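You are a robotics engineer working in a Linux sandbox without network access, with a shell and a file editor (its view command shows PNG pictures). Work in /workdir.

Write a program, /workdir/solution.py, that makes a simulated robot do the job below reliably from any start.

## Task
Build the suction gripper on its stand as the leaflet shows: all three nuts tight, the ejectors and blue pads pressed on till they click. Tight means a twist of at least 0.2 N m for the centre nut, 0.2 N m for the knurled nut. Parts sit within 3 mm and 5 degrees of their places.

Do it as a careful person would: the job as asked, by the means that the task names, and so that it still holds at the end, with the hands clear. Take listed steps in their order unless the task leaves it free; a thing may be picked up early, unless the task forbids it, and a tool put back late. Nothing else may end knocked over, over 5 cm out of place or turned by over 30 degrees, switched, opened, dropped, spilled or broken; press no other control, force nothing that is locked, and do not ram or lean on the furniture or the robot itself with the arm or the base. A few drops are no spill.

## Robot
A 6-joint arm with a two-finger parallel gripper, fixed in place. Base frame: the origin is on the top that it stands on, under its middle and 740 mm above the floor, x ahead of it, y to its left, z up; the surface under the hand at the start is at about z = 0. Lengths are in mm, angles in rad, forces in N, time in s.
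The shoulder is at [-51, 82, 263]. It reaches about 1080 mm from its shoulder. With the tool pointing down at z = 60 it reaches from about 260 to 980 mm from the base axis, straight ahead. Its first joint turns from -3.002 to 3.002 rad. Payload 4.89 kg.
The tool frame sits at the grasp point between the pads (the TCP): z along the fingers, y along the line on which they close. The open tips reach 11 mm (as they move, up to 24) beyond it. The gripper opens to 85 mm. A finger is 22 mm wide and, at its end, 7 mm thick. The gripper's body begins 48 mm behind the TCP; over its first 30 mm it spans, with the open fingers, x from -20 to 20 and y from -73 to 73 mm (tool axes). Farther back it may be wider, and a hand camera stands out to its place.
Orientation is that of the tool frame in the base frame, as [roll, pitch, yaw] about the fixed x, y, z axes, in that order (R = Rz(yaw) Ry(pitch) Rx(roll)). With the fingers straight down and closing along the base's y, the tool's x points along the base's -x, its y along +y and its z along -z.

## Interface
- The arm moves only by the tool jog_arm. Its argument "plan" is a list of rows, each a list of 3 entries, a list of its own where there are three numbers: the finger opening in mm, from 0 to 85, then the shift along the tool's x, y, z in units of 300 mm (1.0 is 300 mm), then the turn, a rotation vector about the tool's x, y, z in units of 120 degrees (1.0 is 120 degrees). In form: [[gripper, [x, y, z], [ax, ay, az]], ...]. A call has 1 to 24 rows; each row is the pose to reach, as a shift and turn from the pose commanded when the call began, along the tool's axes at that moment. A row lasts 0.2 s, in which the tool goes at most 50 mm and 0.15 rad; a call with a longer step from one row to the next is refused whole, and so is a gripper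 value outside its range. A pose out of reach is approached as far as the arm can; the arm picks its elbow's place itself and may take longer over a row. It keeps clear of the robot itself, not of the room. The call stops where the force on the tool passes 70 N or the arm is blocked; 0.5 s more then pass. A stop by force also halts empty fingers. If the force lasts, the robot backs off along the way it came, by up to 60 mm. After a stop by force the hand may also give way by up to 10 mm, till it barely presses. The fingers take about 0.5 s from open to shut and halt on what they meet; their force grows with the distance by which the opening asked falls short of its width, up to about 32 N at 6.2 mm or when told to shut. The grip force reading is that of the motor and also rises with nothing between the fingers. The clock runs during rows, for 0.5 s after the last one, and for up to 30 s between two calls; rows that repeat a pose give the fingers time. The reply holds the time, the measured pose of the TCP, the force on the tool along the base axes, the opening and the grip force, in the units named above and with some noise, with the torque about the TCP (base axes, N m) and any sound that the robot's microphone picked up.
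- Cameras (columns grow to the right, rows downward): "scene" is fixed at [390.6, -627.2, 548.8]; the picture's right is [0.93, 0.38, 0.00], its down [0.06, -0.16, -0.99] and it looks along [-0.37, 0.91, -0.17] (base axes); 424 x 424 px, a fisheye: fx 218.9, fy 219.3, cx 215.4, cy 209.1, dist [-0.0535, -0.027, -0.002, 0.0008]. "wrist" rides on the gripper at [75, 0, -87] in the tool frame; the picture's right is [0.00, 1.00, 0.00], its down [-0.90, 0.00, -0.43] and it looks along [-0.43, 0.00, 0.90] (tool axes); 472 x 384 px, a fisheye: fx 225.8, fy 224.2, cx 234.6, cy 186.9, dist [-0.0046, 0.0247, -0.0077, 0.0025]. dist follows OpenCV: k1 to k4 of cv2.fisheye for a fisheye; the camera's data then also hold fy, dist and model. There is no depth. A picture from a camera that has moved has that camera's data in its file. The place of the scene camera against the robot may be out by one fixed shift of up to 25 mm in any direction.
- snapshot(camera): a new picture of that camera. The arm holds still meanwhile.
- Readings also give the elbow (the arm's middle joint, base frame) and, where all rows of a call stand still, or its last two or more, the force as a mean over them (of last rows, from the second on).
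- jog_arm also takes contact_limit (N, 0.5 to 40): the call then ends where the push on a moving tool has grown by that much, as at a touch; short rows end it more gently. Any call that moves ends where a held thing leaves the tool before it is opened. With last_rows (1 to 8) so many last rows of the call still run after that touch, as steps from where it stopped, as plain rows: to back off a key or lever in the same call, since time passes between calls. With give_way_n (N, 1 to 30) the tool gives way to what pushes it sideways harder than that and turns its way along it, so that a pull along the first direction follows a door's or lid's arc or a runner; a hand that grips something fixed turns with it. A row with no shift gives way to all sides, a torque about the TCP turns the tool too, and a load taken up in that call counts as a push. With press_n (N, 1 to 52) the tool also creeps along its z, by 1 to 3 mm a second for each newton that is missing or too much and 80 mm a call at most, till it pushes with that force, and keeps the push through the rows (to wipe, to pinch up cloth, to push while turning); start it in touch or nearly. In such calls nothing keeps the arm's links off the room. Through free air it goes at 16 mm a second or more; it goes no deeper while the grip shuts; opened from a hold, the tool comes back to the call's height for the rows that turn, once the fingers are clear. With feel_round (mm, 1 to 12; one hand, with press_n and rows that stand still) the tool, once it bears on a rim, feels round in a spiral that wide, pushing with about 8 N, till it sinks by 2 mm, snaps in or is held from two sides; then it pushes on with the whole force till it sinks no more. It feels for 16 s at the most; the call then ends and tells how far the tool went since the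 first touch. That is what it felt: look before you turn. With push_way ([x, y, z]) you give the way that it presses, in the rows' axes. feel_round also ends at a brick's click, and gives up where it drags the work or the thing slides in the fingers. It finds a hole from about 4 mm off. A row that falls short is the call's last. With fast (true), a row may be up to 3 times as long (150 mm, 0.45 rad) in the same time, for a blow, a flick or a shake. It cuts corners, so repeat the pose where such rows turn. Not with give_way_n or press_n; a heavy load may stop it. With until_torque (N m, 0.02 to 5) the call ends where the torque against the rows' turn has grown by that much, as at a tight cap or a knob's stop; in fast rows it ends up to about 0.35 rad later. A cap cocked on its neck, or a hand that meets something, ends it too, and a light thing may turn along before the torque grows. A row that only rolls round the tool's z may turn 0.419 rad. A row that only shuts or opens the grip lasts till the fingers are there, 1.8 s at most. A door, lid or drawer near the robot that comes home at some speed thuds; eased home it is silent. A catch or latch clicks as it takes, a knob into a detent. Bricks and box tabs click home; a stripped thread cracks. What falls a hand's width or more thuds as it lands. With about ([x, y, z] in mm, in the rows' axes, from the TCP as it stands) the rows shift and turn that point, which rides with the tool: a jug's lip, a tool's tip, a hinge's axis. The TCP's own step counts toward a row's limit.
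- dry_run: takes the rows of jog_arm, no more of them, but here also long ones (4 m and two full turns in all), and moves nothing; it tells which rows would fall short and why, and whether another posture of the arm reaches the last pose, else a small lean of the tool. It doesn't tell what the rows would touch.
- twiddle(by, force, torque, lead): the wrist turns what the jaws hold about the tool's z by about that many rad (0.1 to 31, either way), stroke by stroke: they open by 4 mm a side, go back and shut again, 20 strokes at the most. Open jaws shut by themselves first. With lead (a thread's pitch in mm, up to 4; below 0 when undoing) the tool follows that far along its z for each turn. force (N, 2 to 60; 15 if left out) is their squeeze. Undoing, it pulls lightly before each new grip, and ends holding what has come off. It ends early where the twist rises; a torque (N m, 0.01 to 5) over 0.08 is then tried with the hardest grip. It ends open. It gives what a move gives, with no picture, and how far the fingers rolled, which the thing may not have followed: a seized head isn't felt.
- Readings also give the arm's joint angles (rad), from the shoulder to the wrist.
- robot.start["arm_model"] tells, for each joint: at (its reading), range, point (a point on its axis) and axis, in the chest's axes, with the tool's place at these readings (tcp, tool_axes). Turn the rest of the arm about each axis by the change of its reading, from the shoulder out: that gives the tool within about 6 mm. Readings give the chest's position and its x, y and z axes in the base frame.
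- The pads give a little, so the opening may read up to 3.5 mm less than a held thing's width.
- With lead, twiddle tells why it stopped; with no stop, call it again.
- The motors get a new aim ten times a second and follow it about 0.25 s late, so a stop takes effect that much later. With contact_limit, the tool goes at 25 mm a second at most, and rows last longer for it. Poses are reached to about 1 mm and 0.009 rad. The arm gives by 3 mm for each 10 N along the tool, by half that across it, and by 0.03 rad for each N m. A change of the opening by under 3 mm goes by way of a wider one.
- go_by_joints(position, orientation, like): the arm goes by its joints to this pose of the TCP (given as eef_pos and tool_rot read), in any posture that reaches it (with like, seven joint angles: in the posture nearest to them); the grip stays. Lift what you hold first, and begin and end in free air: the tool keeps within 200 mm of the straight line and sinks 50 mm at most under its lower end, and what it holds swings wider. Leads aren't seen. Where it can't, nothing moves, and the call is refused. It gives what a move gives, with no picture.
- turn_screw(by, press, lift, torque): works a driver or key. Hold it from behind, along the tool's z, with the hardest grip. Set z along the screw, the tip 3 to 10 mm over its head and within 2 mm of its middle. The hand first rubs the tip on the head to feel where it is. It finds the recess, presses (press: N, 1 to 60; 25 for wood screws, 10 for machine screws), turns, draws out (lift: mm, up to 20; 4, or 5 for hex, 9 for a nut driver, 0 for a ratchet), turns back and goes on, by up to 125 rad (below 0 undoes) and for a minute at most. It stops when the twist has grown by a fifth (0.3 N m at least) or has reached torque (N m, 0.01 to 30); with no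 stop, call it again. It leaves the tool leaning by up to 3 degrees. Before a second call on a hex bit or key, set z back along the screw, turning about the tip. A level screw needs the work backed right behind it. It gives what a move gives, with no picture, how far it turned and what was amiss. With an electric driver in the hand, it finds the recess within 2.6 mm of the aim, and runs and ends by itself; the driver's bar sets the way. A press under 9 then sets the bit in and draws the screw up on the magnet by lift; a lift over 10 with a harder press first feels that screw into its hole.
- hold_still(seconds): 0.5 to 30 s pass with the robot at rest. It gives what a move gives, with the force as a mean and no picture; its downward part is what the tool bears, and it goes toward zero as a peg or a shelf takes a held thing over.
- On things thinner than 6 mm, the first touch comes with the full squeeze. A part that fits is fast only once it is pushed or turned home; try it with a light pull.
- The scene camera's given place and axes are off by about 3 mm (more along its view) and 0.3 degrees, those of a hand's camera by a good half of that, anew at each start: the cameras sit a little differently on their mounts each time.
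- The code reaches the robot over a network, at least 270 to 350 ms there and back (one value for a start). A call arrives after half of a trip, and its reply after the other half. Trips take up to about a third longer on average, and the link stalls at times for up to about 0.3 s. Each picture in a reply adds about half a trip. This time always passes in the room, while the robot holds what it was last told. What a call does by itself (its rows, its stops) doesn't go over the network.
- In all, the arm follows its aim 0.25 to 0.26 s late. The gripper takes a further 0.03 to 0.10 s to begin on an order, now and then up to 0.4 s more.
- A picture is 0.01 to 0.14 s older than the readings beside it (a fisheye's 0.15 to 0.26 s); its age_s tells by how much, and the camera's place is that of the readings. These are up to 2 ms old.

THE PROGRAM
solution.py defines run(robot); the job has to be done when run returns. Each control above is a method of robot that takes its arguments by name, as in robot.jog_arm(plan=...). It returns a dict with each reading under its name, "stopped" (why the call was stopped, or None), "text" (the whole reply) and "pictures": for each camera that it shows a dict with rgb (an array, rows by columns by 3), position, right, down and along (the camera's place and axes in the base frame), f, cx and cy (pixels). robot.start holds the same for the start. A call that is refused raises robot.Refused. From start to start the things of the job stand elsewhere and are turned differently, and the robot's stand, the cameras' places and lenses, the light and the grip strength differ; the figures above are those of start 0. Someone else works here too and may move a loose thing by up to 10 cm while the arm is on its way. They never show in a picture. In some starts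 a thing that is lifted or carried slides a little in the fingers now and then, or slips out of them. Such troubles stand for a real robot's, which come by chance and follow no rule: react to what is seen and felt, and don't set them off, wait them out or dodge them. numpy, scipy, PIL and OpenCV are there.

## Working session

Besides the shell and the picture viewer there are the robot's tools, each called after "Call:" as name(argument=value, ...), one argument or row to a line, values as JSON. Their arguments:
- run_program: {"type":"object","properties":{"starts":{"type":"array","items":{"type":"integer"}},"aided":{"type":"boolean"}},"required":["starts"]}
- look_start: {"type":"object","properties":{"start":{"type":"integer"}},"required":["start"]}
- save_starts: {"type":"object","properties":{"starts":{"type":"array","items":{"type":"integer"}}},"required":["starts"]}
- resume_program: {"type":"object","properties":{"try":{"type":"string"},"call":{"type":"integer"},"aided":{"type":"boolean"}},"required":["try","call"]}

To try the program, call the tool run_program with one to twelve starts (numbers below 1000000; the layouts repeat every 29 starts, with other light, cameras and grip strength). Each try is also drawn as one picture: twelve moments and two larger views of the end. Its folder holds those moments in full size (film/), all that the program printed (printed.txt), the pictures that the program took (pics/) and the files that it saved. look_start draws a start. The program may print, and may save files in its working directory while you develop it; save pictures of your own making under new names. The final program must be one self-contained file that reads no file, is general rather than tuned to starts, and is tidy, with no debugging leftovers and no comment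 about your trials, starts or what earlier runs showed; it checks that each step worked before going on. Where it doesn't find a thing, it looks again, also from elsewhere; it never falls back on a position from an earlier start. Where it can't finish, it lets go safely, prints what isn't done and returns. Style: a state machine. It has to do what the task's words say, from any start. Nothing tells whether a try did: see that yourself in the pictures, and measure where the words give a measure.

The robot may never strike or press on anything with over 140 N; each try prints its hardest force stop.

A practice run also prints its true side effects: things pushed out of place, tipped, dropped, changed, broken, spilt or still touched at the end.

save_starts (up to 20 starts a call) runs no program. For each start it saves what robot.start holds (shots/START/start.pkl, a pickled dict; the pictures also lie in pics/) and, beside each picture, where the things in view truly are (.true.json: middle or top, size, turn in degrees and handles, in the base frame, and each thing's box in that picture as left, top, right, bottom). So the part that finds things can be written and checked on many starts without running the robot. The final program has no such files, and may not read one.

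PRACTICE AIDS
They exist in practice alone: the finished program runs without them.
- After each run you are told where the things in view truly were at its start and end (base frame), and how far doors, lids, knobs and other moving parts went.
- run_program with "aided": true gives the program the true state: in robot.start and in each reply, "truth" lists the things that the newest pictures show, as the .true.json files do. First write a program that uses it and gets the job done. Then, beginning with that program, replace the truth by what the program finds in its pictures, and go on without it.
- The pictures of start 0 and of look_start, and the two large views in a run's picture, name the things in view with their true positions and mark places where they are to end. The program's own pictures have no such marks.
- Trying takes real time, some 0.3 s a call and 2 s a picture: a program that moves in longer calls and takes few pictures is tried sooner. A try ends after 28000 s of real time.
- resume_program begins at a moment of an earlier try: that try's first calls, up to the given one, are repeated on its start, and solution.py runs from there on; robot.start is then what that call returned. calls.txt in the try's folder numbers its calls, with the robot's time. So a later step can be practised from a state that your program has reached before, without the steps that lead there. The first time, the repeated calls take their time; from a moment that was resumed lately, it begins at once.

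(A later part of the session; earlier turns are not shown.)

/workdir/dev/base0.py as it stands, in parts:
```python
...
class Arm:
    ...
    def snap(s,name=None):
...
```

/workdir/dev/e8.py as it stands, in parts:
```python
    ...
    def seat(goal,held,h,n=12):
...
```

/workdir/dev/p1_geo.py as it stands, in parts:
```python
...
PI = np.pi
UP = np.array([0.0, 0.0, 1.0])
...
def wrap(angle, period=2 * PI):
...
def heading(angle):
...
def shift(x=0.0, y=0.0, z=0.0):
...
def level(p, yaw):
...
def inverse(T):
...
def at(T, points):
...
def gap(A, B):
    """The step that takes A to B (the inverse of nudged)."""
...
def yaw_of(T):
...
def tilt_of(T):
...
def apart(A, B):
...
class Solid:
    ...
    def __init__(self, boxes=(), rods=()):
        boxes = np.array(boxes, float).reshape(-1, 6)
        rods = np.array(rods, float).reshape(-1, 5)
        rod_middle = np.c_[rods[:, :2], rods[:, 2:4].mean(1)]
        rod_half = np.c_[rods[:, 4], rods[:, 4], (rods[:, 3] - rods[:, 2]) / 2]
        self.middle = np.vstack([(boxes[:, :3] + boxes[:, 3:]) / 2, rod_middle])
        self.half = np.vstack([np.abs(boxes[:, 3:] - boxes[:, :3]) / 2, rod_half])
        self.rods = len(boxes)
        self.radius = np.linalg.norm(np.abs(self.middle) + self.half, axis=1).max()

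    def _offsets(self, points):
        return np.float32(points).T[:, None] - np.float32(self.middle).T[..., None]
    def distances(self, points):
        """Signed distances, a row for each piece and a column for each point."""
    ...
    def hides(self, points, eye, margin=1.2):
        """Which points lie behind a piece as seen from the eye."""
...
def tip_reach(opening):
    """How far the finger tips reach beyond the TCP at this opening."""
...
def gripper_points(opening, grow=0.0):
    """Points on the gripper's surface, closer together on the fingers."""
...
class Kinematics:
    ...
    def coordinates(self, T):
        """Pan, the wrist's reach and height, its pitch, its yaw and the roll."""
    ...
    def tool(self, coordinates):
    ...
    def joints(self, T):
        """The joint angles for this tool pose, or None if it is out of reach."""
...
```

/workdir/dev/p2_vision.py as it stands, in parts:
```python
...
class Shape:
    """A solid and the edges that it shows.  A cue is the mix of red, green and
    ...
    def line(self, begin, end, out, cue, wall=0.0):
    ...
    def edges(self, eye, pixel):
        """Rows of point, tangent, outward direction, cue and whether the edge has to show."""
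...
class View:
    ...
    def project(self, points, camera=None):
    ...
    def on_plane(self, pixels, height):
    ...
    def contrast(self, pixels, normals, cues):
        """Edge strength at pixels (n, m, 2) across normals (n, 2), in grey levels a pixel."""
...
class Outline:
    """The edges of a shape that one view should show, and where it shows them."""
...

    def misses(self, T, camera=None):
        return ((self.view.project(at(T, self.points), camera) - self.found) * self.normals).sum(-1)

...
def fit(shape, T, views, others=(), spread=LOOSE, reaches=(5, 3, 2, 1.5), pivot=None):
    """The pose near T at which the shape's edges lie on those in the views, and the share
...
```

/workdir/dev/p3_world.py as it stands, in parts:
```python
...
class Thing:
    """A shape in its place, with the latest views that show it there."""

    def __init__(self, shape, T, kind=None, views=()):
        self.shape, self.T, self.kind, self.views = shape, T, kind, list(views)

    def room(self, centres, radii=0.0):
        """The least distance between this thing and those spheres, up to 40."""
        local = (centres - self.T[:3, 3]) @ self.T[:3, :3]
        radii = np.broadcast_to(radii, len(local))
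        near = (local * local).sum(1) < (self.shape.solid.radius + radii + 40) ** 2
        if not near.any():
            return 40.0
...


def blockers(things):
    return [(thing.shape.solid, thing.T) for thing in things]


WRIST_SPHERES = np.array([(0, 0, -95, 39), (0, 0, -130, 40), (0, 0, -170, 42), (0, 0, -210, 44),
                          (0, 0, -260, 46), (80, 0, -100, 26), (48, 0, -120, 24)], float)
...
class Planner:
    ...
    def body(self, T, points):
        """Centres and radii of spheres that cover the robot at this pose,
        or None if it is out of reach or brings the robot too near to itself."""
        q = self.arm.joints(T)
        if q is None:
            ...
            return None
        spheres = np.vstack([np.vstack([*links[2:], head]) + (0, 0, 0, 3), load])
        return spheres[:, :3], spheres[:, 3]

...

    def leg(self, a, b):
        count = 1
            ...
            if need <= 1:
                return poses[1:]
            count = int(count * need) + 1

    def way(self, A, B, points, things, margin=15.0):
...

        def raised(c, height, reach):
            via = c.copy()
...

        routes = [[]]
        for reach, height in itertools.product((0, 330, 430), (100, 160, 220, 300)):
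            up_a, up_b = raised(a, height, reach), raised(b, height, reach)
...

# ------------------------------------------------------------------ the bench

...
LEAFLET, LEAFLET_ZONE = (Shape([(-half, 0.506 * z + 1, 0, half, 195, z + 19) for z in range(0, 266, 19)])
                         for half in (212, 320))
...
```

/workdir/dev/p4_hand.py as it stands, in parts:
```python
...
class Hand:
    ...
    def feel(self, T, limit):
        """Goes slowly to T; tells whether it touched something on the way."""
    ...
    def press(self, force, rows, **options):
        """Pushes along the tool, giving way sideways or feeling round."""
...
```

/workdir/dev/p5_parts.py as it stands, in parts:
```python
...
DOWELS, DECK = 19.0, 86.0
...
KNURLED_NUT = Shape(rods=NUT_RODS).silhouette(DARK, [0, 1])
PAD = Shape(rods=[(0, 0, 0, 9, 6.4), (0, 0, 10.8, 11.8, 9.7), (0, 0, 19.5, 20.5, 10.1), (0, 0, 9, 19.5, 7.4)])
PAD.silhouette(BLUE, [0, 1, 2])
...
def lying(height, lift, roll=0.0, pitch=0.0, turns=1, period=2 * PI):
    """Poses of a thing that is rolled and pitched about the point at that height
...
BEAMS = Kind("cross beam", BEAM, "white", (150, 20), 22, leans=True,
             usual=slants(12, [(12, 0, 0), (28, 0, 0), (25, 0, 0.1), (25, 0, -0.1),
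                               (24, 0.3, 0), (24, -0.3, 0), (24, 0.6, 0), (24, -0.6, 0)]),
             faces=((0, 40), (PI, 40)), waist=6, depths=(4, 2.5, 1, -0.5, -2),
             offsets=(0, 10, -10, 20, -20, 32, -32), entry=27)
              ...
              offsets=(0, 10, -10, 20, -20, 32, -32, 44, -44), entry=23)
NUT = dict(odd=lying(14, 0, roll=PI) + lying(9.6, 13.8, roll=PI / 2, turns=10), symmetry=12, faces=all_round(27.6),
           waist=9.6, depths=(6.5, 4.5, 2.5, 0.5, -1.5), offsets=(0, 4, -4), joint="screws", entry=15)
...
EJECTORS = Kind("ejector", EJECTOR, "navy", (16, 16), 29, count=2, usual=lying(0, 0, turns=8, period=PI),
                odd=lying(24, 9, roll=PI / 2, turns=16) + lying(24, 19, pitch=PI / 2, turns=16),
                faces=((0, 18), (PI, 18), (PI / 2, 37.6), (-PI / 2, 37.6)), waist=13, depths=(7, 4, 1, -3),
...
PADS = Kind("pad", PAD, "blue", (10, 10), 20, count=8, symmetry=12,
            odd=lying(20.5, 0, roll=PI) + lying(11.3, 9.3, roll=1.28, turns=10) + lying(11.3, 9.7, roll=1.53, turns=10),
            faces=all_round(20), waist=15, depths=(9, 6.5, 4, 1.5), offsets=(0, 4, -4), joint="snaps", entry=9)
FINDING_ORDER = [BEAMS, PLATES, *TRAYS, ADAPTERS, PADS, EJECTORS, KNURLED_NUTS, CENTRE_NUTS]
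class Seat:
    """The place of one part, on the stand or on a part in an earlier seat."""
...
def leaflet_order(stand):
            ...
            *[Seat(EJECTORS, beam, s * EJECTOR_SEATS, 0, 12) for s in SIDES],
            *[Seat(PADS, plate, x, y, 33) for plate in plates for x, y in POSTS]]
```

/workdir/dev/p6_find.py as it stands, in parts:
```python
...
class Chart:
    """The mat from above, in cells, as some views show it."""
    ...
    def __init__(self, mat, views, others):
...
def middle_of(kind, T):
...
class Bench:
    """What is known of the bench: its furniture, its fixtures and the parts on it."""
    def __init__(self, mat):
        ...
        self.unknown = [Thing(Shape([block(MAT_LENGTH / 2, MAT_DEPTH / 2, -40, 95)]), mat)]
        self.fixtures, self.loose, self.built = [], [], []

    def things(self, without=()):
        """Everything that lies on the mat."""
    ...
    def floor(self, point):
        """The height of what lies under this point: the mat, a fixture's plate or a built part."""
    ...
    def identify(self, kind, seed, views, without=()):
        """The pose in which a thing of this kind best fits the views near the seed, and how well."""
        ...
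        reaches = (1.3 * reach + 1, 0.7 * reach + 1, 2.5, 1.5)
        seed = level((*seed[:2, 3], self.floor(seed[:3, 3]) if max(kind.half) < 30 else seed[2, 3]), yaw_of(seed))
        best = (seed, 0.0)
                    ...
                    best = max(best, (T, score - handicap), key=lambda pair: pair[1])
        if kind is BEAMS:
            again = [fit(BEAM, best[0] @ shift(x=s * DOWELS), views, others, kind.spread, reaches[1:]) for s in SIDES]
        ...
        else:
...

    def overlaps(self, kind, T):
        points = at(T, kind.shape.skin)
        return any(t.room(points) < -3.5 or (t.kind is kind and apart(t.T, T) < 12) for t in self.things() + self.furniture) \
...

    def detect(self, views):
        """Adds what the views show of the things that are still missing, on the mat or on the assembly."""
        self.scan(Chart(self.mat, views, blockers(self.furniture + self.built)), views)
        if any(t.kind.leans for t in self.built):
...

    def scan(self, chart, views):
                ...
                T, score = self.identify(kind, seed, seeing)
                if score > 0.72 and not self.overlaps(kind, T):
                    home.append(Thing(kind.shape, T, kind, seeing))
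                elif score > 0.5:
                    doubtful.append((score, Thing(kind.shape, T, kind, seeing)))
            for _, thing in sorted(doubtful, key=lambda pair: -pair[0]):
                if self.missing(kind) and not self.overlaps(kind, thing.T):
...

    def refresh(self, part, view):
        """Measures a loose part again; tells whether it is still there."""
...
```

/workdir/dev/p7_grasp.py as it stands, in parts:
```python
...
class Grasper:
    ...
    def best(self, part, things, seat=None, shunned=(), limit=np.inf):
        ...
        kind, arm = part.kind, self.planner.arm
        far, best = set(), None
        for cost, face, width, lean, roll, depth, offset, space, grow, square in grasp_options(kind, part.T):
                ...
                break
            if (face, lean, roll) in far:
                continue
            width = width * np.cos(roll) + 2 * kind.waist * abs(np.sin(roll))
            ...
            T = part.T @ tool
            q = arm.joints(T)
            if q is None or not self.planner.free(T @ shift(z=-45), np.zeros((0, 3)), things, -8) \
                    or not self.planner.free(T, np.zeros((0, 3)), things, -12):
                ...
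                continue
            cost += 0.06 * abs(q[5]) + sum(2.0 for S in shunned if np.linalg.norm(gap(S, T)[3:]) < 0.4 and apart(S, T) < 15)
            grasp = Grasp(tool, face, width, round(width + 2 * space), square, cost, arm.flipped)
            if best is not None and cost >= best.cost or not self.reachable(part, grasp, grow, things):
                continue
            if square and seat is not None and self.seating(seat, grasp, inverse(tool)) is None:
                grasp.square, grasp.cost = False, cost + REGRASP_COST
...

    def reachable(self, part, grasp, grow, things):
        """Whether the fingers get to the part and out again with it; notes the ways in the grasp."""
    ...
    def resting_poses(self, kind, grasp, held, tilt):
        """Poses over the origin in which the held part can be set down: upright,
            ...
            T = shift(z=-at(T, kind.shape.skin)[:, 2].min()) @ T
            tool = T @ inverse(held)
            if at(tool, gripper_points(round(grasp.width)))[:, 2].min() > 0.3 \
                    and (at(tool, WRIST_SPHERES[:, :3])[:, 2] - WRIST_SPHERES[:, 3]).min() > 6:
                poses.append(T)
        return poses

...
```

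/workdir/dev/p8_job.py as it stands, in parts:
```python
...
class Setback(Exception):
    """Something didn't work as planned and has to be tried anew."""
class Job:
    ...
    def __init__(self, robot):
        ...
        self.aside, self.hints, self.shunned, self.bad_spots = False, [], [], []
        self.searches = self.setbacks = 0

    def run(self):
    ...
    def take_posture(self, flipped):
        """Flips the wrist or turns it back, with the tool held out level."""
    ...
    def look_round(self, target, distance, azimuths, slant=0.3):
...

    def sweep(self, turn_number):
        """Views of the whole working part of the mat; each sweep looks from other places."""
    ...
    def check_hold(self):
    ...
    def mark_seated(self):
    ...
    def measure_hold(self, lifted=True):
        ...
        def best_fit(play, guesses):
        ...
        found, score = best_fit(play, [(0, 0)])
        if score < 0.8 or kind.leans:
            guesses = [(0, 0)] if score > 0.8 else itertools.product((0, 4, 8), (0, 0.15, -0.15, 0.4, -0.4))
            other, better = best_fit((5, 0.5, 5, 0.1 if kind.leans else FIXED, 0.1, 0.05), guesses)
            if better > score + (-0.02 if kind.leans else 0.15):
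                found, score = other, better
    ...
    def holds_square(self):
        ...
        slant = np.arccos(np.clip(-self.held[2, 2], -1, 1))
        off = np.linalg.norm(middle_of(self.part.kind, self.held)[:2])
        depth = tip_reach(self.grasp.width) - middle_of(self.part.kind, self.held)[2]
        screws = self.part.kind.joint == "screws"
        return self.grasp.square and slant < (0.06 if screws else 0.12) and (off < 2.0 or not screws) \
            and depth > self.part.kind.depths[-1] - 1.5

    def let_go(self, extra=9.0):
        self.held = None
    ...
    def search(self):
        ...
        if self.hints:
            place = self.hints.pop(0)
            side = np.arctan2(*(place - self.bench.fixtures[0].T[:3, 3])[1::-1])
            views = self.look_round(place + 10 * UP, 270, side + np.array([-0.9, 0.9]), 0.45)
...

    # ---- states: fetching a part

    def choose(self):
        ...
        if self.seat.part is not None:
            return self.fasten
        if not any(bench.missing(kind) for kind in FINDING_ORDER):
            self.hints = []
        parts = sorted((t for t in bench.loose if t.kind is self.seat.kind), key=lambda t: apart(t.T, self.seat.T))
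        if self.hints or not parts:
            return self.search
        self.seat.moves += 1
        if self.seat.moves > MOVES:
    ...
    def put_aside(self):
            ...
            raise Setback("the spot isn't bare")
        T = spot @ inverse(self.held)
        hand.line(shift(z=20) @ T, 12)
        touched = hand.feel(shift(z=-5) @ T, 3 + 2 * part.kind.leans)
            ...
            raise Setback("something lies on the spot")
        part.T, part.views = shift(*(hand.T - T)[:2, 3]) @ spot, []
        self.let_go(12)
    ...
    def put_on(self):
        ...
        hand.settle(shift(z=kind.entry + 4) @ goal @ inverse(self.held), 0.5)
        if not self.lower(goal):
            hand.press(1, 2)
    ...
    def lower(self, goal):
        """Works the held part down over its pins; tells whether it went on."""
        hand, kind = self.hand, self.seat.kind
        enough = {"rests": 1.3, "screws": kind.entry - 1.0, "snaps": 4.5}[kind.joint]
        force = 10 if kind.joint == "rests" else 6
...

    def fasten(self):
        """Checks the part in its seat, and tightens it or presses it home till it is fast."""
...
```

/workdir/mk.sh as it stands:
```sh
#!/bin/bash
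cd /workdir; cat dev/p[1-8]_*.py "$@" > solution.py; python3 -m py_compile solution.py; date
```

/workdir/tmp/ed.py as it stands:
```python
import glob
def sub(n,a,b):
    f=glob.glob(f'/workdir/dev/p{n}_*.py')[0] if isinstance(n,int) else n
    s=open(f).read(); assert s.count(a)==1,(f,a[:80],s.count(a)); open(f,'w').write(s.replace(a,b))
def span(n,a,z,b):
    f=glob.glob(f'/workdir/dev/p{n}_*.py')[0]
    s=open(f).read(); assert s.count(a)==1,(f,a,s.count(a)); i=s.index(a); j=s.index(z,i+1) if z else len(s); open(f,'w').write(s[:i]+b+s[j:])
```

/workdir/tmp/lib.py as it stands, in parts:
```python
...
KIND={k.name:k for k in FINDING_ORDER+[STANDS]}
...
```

View /workdir/tmp/a.png

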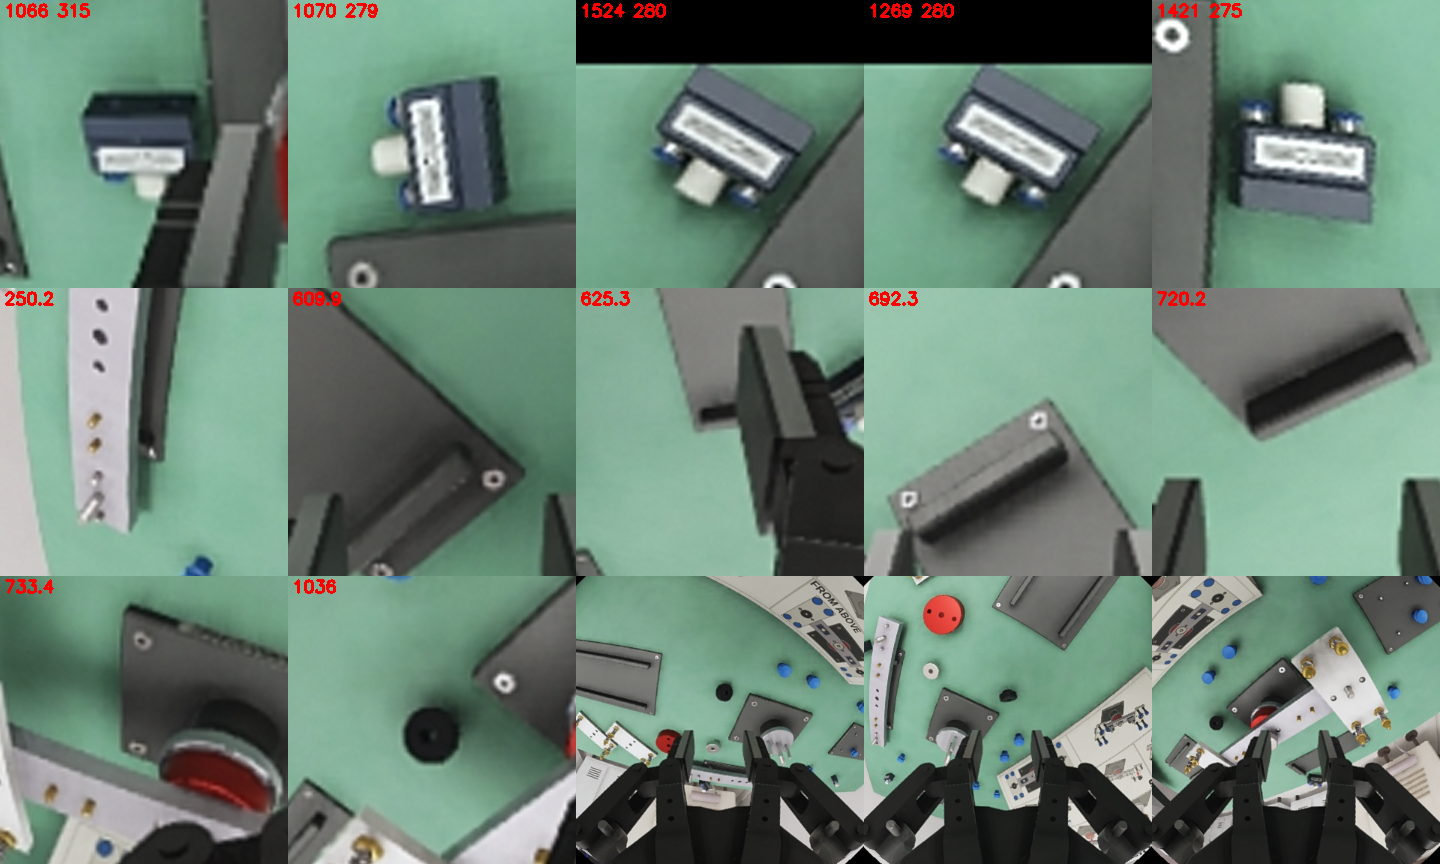

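```bash
cd /workdir && python3 - <<'EOF'
exec(open('tmp/ed.py').read())
# ---- faster clearance
sub(1,'''        self.radius = np.linalg.norm(np.abs(self.middle) + self.half, axis=1).max()
''','''        self.radius = np.linalg.norm(np.abs(self.middle) + self.half, axis=1).max()
        self.low, self.high = (self.middle - self.half).min(0), (self.middle + self.half).max(0)
''')
span(3,"    def room(self, centres, radii=0.0):","def blockers",'''    def room(self, centres, radii=0.0, cap=40.0):
        """The least distance between this thing and those spheres, up to the cap."""
        solid = self.shape.solid
        local = self.T[:3, :3].T @ (centres.T - self.T[:3, 3:])
        near = np.maximum(solid.low[:, None] - local, local - solid.high[:, None]).max(0) - radii < cap
        if not near.any():
            return cap
        return min(cap, (solid.distances(local[:, near].T).min(0) - (radii + np.zeros(len(near)))[near]).min())


''')
span(3,"        spheres = np.vstack([np.vstack([*links[2:], head])","    def leg(self",'''        return np.vstack([*links[2:], head]) + (0, 0, 0, 3), load[:, :3]

    def each_room(self, T, body, things, caps):
        spheres, load = body
        size = np.sqrt(((load - T[:3, 3]) ** 2).sum(1).max(initial=0))
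        for thing, cap in zip(things, caps):
            room = thing.room(spheres[:, :3], spheres[:, 3], cap)
            if len(load) and apart(thing.T, T) < size + thing.shape.solid.radius + cap:
                room = thing.room(load, cap=room)
            yield room

    def rooms(self, T, points, things):
        body = self.body(T, points)
        return None if body is None else np.array(list(self.each_room(T, body, things, itertools.repeat(40.0))))

    def free(self, T, points, things, least):
        """Whether the pose is in reach, with that much room (one figure, or one for each thing)."""
        body, least = self.body(T, points), np.broadcast_to(least, len(things))
        return body is not None and all(room >= cap for room, cap in zip(self.each_room(T, body, things, least), least))

''')
sub(3,'''        """Centres and radii of spheres that cover the robot at this pose,
        or None''','''        """Spheres that cover the arm at this pose and the places of the points,
        or None''')
span(3,"    def leg(self, a, b):","        def raised(",'''    def leg(self, a, b, step=45.0):
        """Poses from a (left out) to b, both given as the arm's coordinates."""
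        count = 1
        while True:
            poses = [self.arm.tool(a + f * (b - a)) for f in np.linspace(0, 1, count + 1)]
            steps = np.array([gap(A, B) for A, B in zip(poses, poses[1:])])
            need = max(np.linalg.norm(steps[:, :3], axis=1).max(), 320 * np.linalg.norm(steps[:, 3:], axis=1).max()) / step
            if need <= 1:
                return poses[1:]
            count = int(count * need) + 1

    def way(self, A, B, points, things, margin=15.0):
        """Poses that lead from A to B, with a halt at each corner, or None."""
        a, b = self.arm.coordinates(A), self.arm.coordinates(B)
        end = self.rooms(B, points, things)
        if end is None or a is None:
            return None
        begin = self.rooms(A, points, things)
        least = np.minimum(margin, np.minimum(end, end if begin is None else begin) - 2)

        def clear(c, d, step=15.0):
            poses = self.leg(c, d, step)[:-1 if d is b else None]
            poses = [T for T in poses if begin is not None or apart(T, A) > 60]
            return all(self.free(T, points, things, least) for T in poses)

        for route in itertools.chain(self.routes(a, b), self.grown_routes(a, b, clear)):
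            stops = [a, *route, b]
            legs = [(c, d) for c, d in zip(stops, stops[1:]) if np.abs(c - d).max() > 1e-6]
            if all(clear(c, d, step) for step in (60, 15) for c, d in legs):
                return [T for c, d in legs for T in self.leg(c, d) + [self.arm.tool(d)]][:-2] + [B]
        return None

    def routes(self, a, b):
        """The plain routes, lowest first."""
''')
span(3,"        routes = [[]]\n","# ------------------------------------------------------------------ the bench",'''        yield []
        for reach, height in itertools.product((0, 330, 430), (100, 160, 220, 300)):
            up_a, up_b = raised(a, height, reach), raised(b, height, reach)
            yield from ([up_a, up_b], [up_a, np.r_[up_a[:3], up_b[3:]], up_b], [up_a, np.r_[up_b[:3], up_a[3:]], up_b])

    def grown_routes(self, a, b, clear):
        """A route found by growing a tree of random steps from each end till the two meet."""
        random, scale = np.random.default_rng(0), np.array([500, 1, 1, 250, 250, 100])
        trees = [[a]], [[b]]
        for i in range(240):
            tree, other = trees[i % 2], trees[1 - i % 2]
            branch = tree[random.integers(len(tree))]
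            pull = self.arm.coordinates(self.arm.tool(branch[-1]) @ shift(z=-60)) if i < 6 else None
            node = branch[-1] + (random.normal(size=6) + (0, 0, 0.7, 0, 0, 0)) * 60 / scale if pull is None else pull
            if not clear(branch[-1], node):
                continue
            tree.append(branch + [node])
            nearest = min(other, key=lambda nodes: np.linalg.norm((nodes[-1] - node) * scale))
            for route in itertools.islice(self.routes(node, nearest[-1]), 0, 13, 6):
                stops = [node, *route, nearest[-1]]
                if all(clear(c, d, 60) for c, d in zip(stops, stops[1:])):
                    yield (branch + stops + nearest[-2::-1])[::-1 if i % 2 else 1][1:-1]


''')
# ---- toppled parts
sub(2,'''    def misses(self, T, camera=None):''','''    def best_shift(self, reach):
        """The share of the outline that meets edges at the best shift within reach, and that shift in pixels."""
        steps = np.arange(-reach, reach + 1, 1.5)
        shifts, due = np.stack(np.meshgrid(steps, steps), -1).reshape(-1, 2), np.flatnonzero(self.due)[::2]
        if len(due) < 6:
            return 0.0, shifts[0]
        strength = self.view.contrast(self.pixels[due, None] + shifts, self.normals[due], self.cues[due])
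        shares = np.clip(strength / 10, -0.3, 1).sum(0) / max(len(due), 12)
        return shares.max(), shifts[shares.argmax()]

    def misses(self, T, camera=None):''')
sub(5,'''PAD = Shape(rods=[(0, 0, 0, 9, 6.4), (0, 0, 10.8, 11.8, 9.7), (0, 0, 19.5, 20.5, 10.1), (0, 0, 9, 19.5, 7.4)])''',
      '''PAD = Shape(rods=[(0, 0, 0, 9, 6.4), (0, 0, 10.3, 11.3, 9.2), (0, 0, 19.3, 20.2, 10.1), (0, 0, 9, 19.3, 7)])''')
sub(5,"lying(9.6, 13.8, roll=PI / 2, turns=10)","lying(9.6, 13.8, roll=PI / 2, turns=24)")
sub(5,"odd=lying(24, 9, roll=PI / 2, turns=16) + lying(24, 19, pitch=PI / 2, turns=16)","odd=lying(14, 9, roll=PI / 2, turns=30) + lying(14, 19, pitch=PI / 2, turns=24)")
sub(5,"odd=lying(20.5, 0, roll=PI) + lying(11.3, 9.3, roll=1.28, turns=10) + lying(11.3, 9.7, roll=1.53, turns=10)",
      "odd=lying(20.7, 0, roll=PI) + lying(11.3, 9.3, roll=1.28, turns=18) + lying(11.3, 9.7, roll=1.53, turns=18)")
sub(5,'''offsets=(0, 4, -4), joint="snaps", entry=9)''','''offsets=(0, 4, -4), joint="snaps", entry=8)''')
sub(5,"Seat(PADS, plate, x, y, 33)","Seat(PADS, plate, x, y, 34)")
span(6,"        seed = level((*seed[:2, 3], self.floor(seed[:3, 3]) if","        if kind is BEAMS:",'''        floor = self.floor(seed[:3, 3]) if max(kind.half) < 30 else DECK * (seed[2, 3] > DECK / 2)
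        seed = level((*seed[:2, 3], floor), yaw_of(seed))
        best = (seed, 0.0)
        for guesses, handicap in (((seed @ guess for guess in kind.usual), 0.0),
                                  (self.toppled(kind, seed, views, others), 0.04)):
            while best[1] < 0.93 and (guess := next(guesses, None)) is not None:
                T, score = fit(kind.shape, guess, views, others, kind.spread, reaches)
                best = max(best, (T, score - handicap), key=lambda pair: pair[1])
''')
sub(6,'''    def overlaps(self, kind, T):
''','''    def toppled(self, kind, seed, views, others):
        """The few toppled poses near the seed whose outlines meet most edges."""
        for view in views[:2]:
            guesses, reach = [], 16 * view.focal[0] / np.linalg.norm(view.eye - seed[:3, 3])
            for T in (seed @ odd for odd in kind.odd):
                share, pixels = Outline(kind.shape, T, view, others).best_shift(reach)
                middle = middle_of(kind, T)
                moved = view.on_plane(view.project(middle) + pixels, middle[2])
                rise = self.floor(moved) - seed[2, 3]
                guesses.append((-share, len(guesses), shift(*moved - middle + rise * UP) @ T))
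            yield from (T for _, _, T in sorted(guesses)[:4])

    def overlaps(self, kind, T):
''')
sub(6,'''                if score > 0.72 and not self.overlaps(kind, T):
                    home.append(Thing(kind.shape, T, kind, seeing))
                elif score > 0.5:
                    doubtful.append((score, Thing(kind.shape, T, kind, seeing)))
''','''                thing = Thing(kind.shape, T, kind, seeing, sure=score > (0.82 if kind.odd else 0.72))
                if thing.sure and not self.overlaps(kind, T):
                    home.append(thing)
                elif score > 0.52 and not any(t.kind is kind and apart(t.T, T) < 20 for t in self.phantoms):
                    doubtful.append((score, thing))
''')
sub(6,"self.fixtures, self.loose, self.built = [], [], []","self.fixtures, self.loose, self.built, self.phantoms = [], [], [], []")
sub(6,"Chart(self.mat, views, blockers(self.furniture + self.built))","Chart(self.mat, views, blockers(self.furniture + self.built[1:5]))")
sub(3,'''    def __init__(self, shape, T, kind=None, views=()):
        self.shape, self.T, self.kind, self.views = shape, T, kind, list(views)
''','''    def __init__(self, shape, T, kind=None, views=(), sure=True):
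        self.shape, self.T, self.kind, self.views, self.sure = shape, T, kind, list(views), sure
''')
sub(6,"blockers(self.furniture + self.built[1:5])","blockers(self.furniture + [t for t in self.built if t.kind.leans])")
sub(6,'''    def refresh(self, part, view):''','''    def confirm(self, part, views):
        """Keeps a doubtful part if closer views bear it out."""
        self.loose.remove(part)
        T, score = self.identify(part.kind, level(middle_of(part.kind, part.T), yaw_of(part.T)), views or part.views)
        if score > (0.68 if part.kind.odd else 0.55):
            self.loose.append(Thing(part.shape, T, part.kind, views))
        else:
            self.phantoms.append(part)

    def refresh(self, part, view):''')
# ---- grasps
sub(7,"far, best = set(), None","in_reach, best = {}, None")
sub(7,"            if (face, lean, roll) in far:\n","            if not in_reach.get((face, lean, roll), True):\n")
span(7,"            q = arm.joints(T)\n            if q is None or not self.planner","            cost += 0.06",'''            if (face, lean, roll) not in in_reach:
                in_reach[face, lean, roll] = all(self.planner.free(T @ shift(z=z), np.zeros((0, 3)), things, -10)
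                                                 for z in (0, -45))
            q = arm.joints(T)
            if q is None or not in_reach[face, lean, roll]:
                continue
''')
sub(7,'''            if best is not None and cost >= best.cost or not self.reachable(part, grasp, grow, things):
                continue
''','''            restable = self.resting_poses(kind, grasp, inverse(tool), tilt_of(part.T))
            if best is not None and cost >= best.cost or not (square or restable) \\
                    or not self.reachable(part, grasp, grow, things):
                continue
''')
sub(7,'''            if (grasp.square or self.resting_poses(kind, grasp, inverse(tool), tilt_of(part.T))) \\
                    and grasp.cost < (limit if best is None else best.cost):''','''            if (grasp.square or restable) and grasp.cost < (limit if best is None else best.cost):''')
span(7,"            tool = T @ inverse(held)\n            if at(tool, gripper_points","        return poses",'''            tool = T @ inverse(held)
            lift = max(0, 0.8 - at(tool, gripper_points(round(grasp.width)))[:, 2].min())
            if lift < 2.5 and (at(tool, WRIST_SPHERES[:, :3])[:, 2] - WRIST_SPHERES[:, 3]).min() > 6:
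                poses.append(T)
''')
sub(7,'''        if self.bench.table.room(at(T, closed)) < 1.0 or not free(T, opened, things + [part], 1.0) \\
                or not free(T, closed, things, 1.0):''','''        near = [t for t in things + [part] if apart(t.T, T) < t.shape.solid.radius + 130]
        if self.bench.table.room(at(T, closed), cap=1.0) < 1.0 or any(t.room(at(T, opened), cap=1.0) < 1.0 for t in near) \\
                or not free(T, opened, things + [part], 1.0) or not free(T, closed, things, 1.0):''')
# ---- job
sub(8,'''        if score < 0.8 or kind.leans:
            guesses = [(0, 0)] if score > 0.8 else itertools.product((0, 4, 8), (0, 0.15, -0.15, 0.4, -0.4))
            other, better = best_fit((5, 0.5, 5, 0.1 if kind.leans else FIXED, 0.1, 0.05), guesses)
            if better > score + (-0.02 if kind.leans else 0.15):''','''        if kind.leans or lifted and score < 0.6:
            guesses = [(0, 0)] if score > 0.75 else itertools.product((0, 4, 8), (0, 0.15, -0.15, 0.4, -0.4))
            other, better = best_fit((5, 0.5, 5, 0.1, 0.1, 0.05) if kind.leans else (0.1, 0.5, 5, FIXED, 0.1, 0.05), guesses)
            if better > score + (-0.02 if kind.leans else 0.2):''')
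span(8,"        off = np.linalg.norm(middle_of(self.part.kind, self.held)[:2])","    def let_go",'''        depth = tip_reach(self.grasp.width) - middle_of(self.part.kind, self.held)[2]
        return self.grasp.square and slant < 0.12 and depth > self.part.kind.depths[-1] - 1.5

''')
sub(8,'''        if self.hints or not parts:
            return self.search
''','''        if any(not t.sure for t in bench.loose):
            return self.inspect
        if self.hints or not parts:
            return self.search
''')
sub(8,'''    # ---- states: fetching a part
''','''    def inspect(self):
        """Takes a closer look at a part that was only doubtfully seen."""
        self.take_posture(False)
        part = next(t for t in self.bench.loose if not t.sure)
        self.bench.confirm(part, self.clear_views(middle_of(part.kind, part.T), 200 + part.kind.half[0], [part]))
        return self.choose

''' + '''    # ---- states: fetching a part
''')
sub(8,'''    def sweep(self, turn_number):''','''    def clear_views(self, place, distance, without=()):
        """Two views of the place from different sides, with as little in the way as can be."""
        solids = blockers(self.bench.things(without) + self.bench.furniture)
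        points, options, views = place + np.array([heading(i * PI / 3) for i in range(6)]) * 18, [], []
        for azimuth, slant in itertools.product(np.arange(12) * PI / 6, (0.45, 0.75, 1.0)):
            eye = place + distance * (heading(azimuth) * np.sin(slant) + UP * np.cos(slant))
            hidden = np.any([solid.hides(at(inverse(T), points), at(inverse(T), eye)) for solid, T in solids], axis=0)
            options.append((3 * hidden.mean() + slant + np.linalg.norm(eye - self.hand.T[:3, 3]) / 2000, azimuth, slant))
        for _ in range(4):
            if len(views) < 2 and options:
                _, azimuth, slant = min(options)
                views += self.look_round(place, distance, [azimuth], slant)
                options = [option for option in options if abs(wrap(option[1] - azimuth)) > 1.0]
        return views

    def sweep(self, turn_number):''')
span(8,"            place = self.hints.pop(0)\n","        else:\n            self.searches",'''            views = self.clear_views(self.hints.pop(0) + 10 * UP, 270)
''')
span(8,"        if not self.lower(goal):","        return self.fasten\n\n    def lower",'''        if not (self.lower(goal) and (kind.joint != "snaps" or self.snap())):
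            hand.press(1, 2)
            hand.feel(shift(z=kind.entry + 24 - gap(goal, hand.T @ self.held)[2]) @ hand.aim, 25)
            self.check_hold()
            self.grasp.square = self.seat.setbacks % 3 != 2
            raise Setback(f"the {kind.name} didn't go on")
        hand.press(2, 2)
        self.mark_seated()
        self.let_go()
        hand.line(shift(z=55) @ hand.aim, 15)
''')
sub(8,'''{"rests": 1.3, "screws": kind.entry - 1.0, "snaps": 4.5}''','''{"rests": 1.8, "screws": kind.entry - 3.0, "snaps": kind.entry - 2.0}''')
sub(8,'''    def fasten(self):''','''    def snap(self):
        """Presses the held part home; tells whether it clicked, or else holds against a light pull."""
        hand = self.hand
        for force in (18, 26, 34):
            if force == 18 or not hand.snapped:
                hand.press(force, 6)
        self.check_hold()
        if not hand.snapped:
            hand.press(1, 4)
            hand.snapped = hand.feel(shift(z=6) @ hand.aim, 9)
        return hand.snapped

    def fasten(self):''')
sub(8,'''        T = spot @ inverse(self.held)
        hand.line(shift(z=20) @ T, 12)''','''        T = spot @ inverse(self.held)
        hand.line(shift(z=15) @ T, 12)''')
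sub(8,"        part.T, part.views = shift(","        part.sure, part.T, part.views = True, shift(")
sub(8,"        part.sure, part.T, part.views = True, shift(","        part.T, part.views = shift(")
EOF
./mk.sh dev/dbg.py; cat > tmp/t1.py <<'EOF'
exec(open('/workdir/tmp/lib.py').read())
import time
def bench(d,v):
    b=Bench(d['mat']); b.unknown=[]; b.furniture.append(Thing(LEAFLET,d['leaflet']))
    for n,T in v.things:
        k=KIND[n]; (b.fixtures if not k.faces else b.built if T[2,3]>45 else b.loose).append(Thing(k.shape,T,k))
    return b
for run,t0,t1 in (('019_start12',1078,1084.2),('019_start9',243,250.3),('019_start9',610,625.4),('019_start9',721,733.5),('019_start9',988,1036.1),('019_start27',837,850.1),('017_start27',342,349.5),('017_start27',862,869)):
    d=load(run); V=[v for v in d['V'] if t0<v.t<t1]; b=bench(d,V[0]); old=list(b.loose); f=b.identify; sc=[]
    def g(*a,**k):
        r=f(*a,**k); sc.append((round(r[1],2),r[0][:3,3].round().astype(int).tolist(),round(np.degrees(tilt_of(r[0]))))); return r
    b.identify=g; t=time.process_time(); b.detect(V)
    print(run,t0,len(V),'%.0fs'%(time.process_time()-t),[(x.kind.name,x.T[:3,3].round(),round(np.degrees(tilt_of(x.T))),x.sure) for x in b.loose if x not in old],len(sc),[float(s[0]) for s in sorted(sc)[::-1][:4]])
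EOF
OMP_NUM_THREADS=1 python3 tmp/t1.py
```

```text
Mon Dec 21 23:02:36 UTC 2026
019_start12 1078 2 1s [('ejector', array([613., 181.,   9.]), 90, np.True_)] 1 [0.86]
019_start9 243 2 4s [('knurled nut', array([703., 176.,   4.]), 0, np.False_)] 13 [0.64, 0.64, 0.64, 0.6]
019_start9 610 2 4s [('knurled nut', array([597.,  58.,  18.]), 90, np.False_)] 13 [0.64, 0.59, 0.59, 0.52]
019_start9 721 2 5s [('knurled nut', array([582., 262.,  24.]), 90, np.False_)] 14 [0.86, 0.77, 0.66, 0.64]
019_start9 988 2 0s [('knurled nut', array([444., 194.,  14.]), 90, np.True_)] 1 [0.96]
019_start27 837 2 6s [('knurled nut', array([233., 258.,  18.]), 90, np.False_)] 14 [0.7, 0.7, 0.62, 0.62]
017_start27 342 2 1s [('centre nut', array([303., 297.,  14.]), 180, np.True_)] 1 [0.85]
017_start27 862 2 2s [('centre nut', array([326., 317.,  14.]), 180, np.False_)] 8 [0.79, 0.4, 0.35, 0.3]
```

```bash
cd /workdir && ls && wc -l dev/*.py && cat mk.sh
```

```text
__pycache__
dev
mk.sh
pics
runs
shots
solution.py
start0
tmp
    39 dev/base0.py
    47 dev/dbg.py
    14 dev/e1.py
    14 dev/e2.py
    24 dev/e3.py
    45 dev/e4.py
    48 dev/e5.py
    61 dev/e6.py
    67 dev/e7.py
    68 dev/e8.py
    21 dev/e9.py
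   282 dev/p1_geo.py
   299 dev/p2_vision.py
   197 dev/p3_world.py
   121 dev/p4_hand.py
   164 dev/p5_parts.py
   205 dev/p6_find.py
   180 dev/p7_grasp.py
   609 dev/p8_job.py
  2505 total
#!/bin/bash
cd /workdir; cat dev/p[1-8]_*.py "$@" > solution.py; python3 -m py_compile solution.py; date
```

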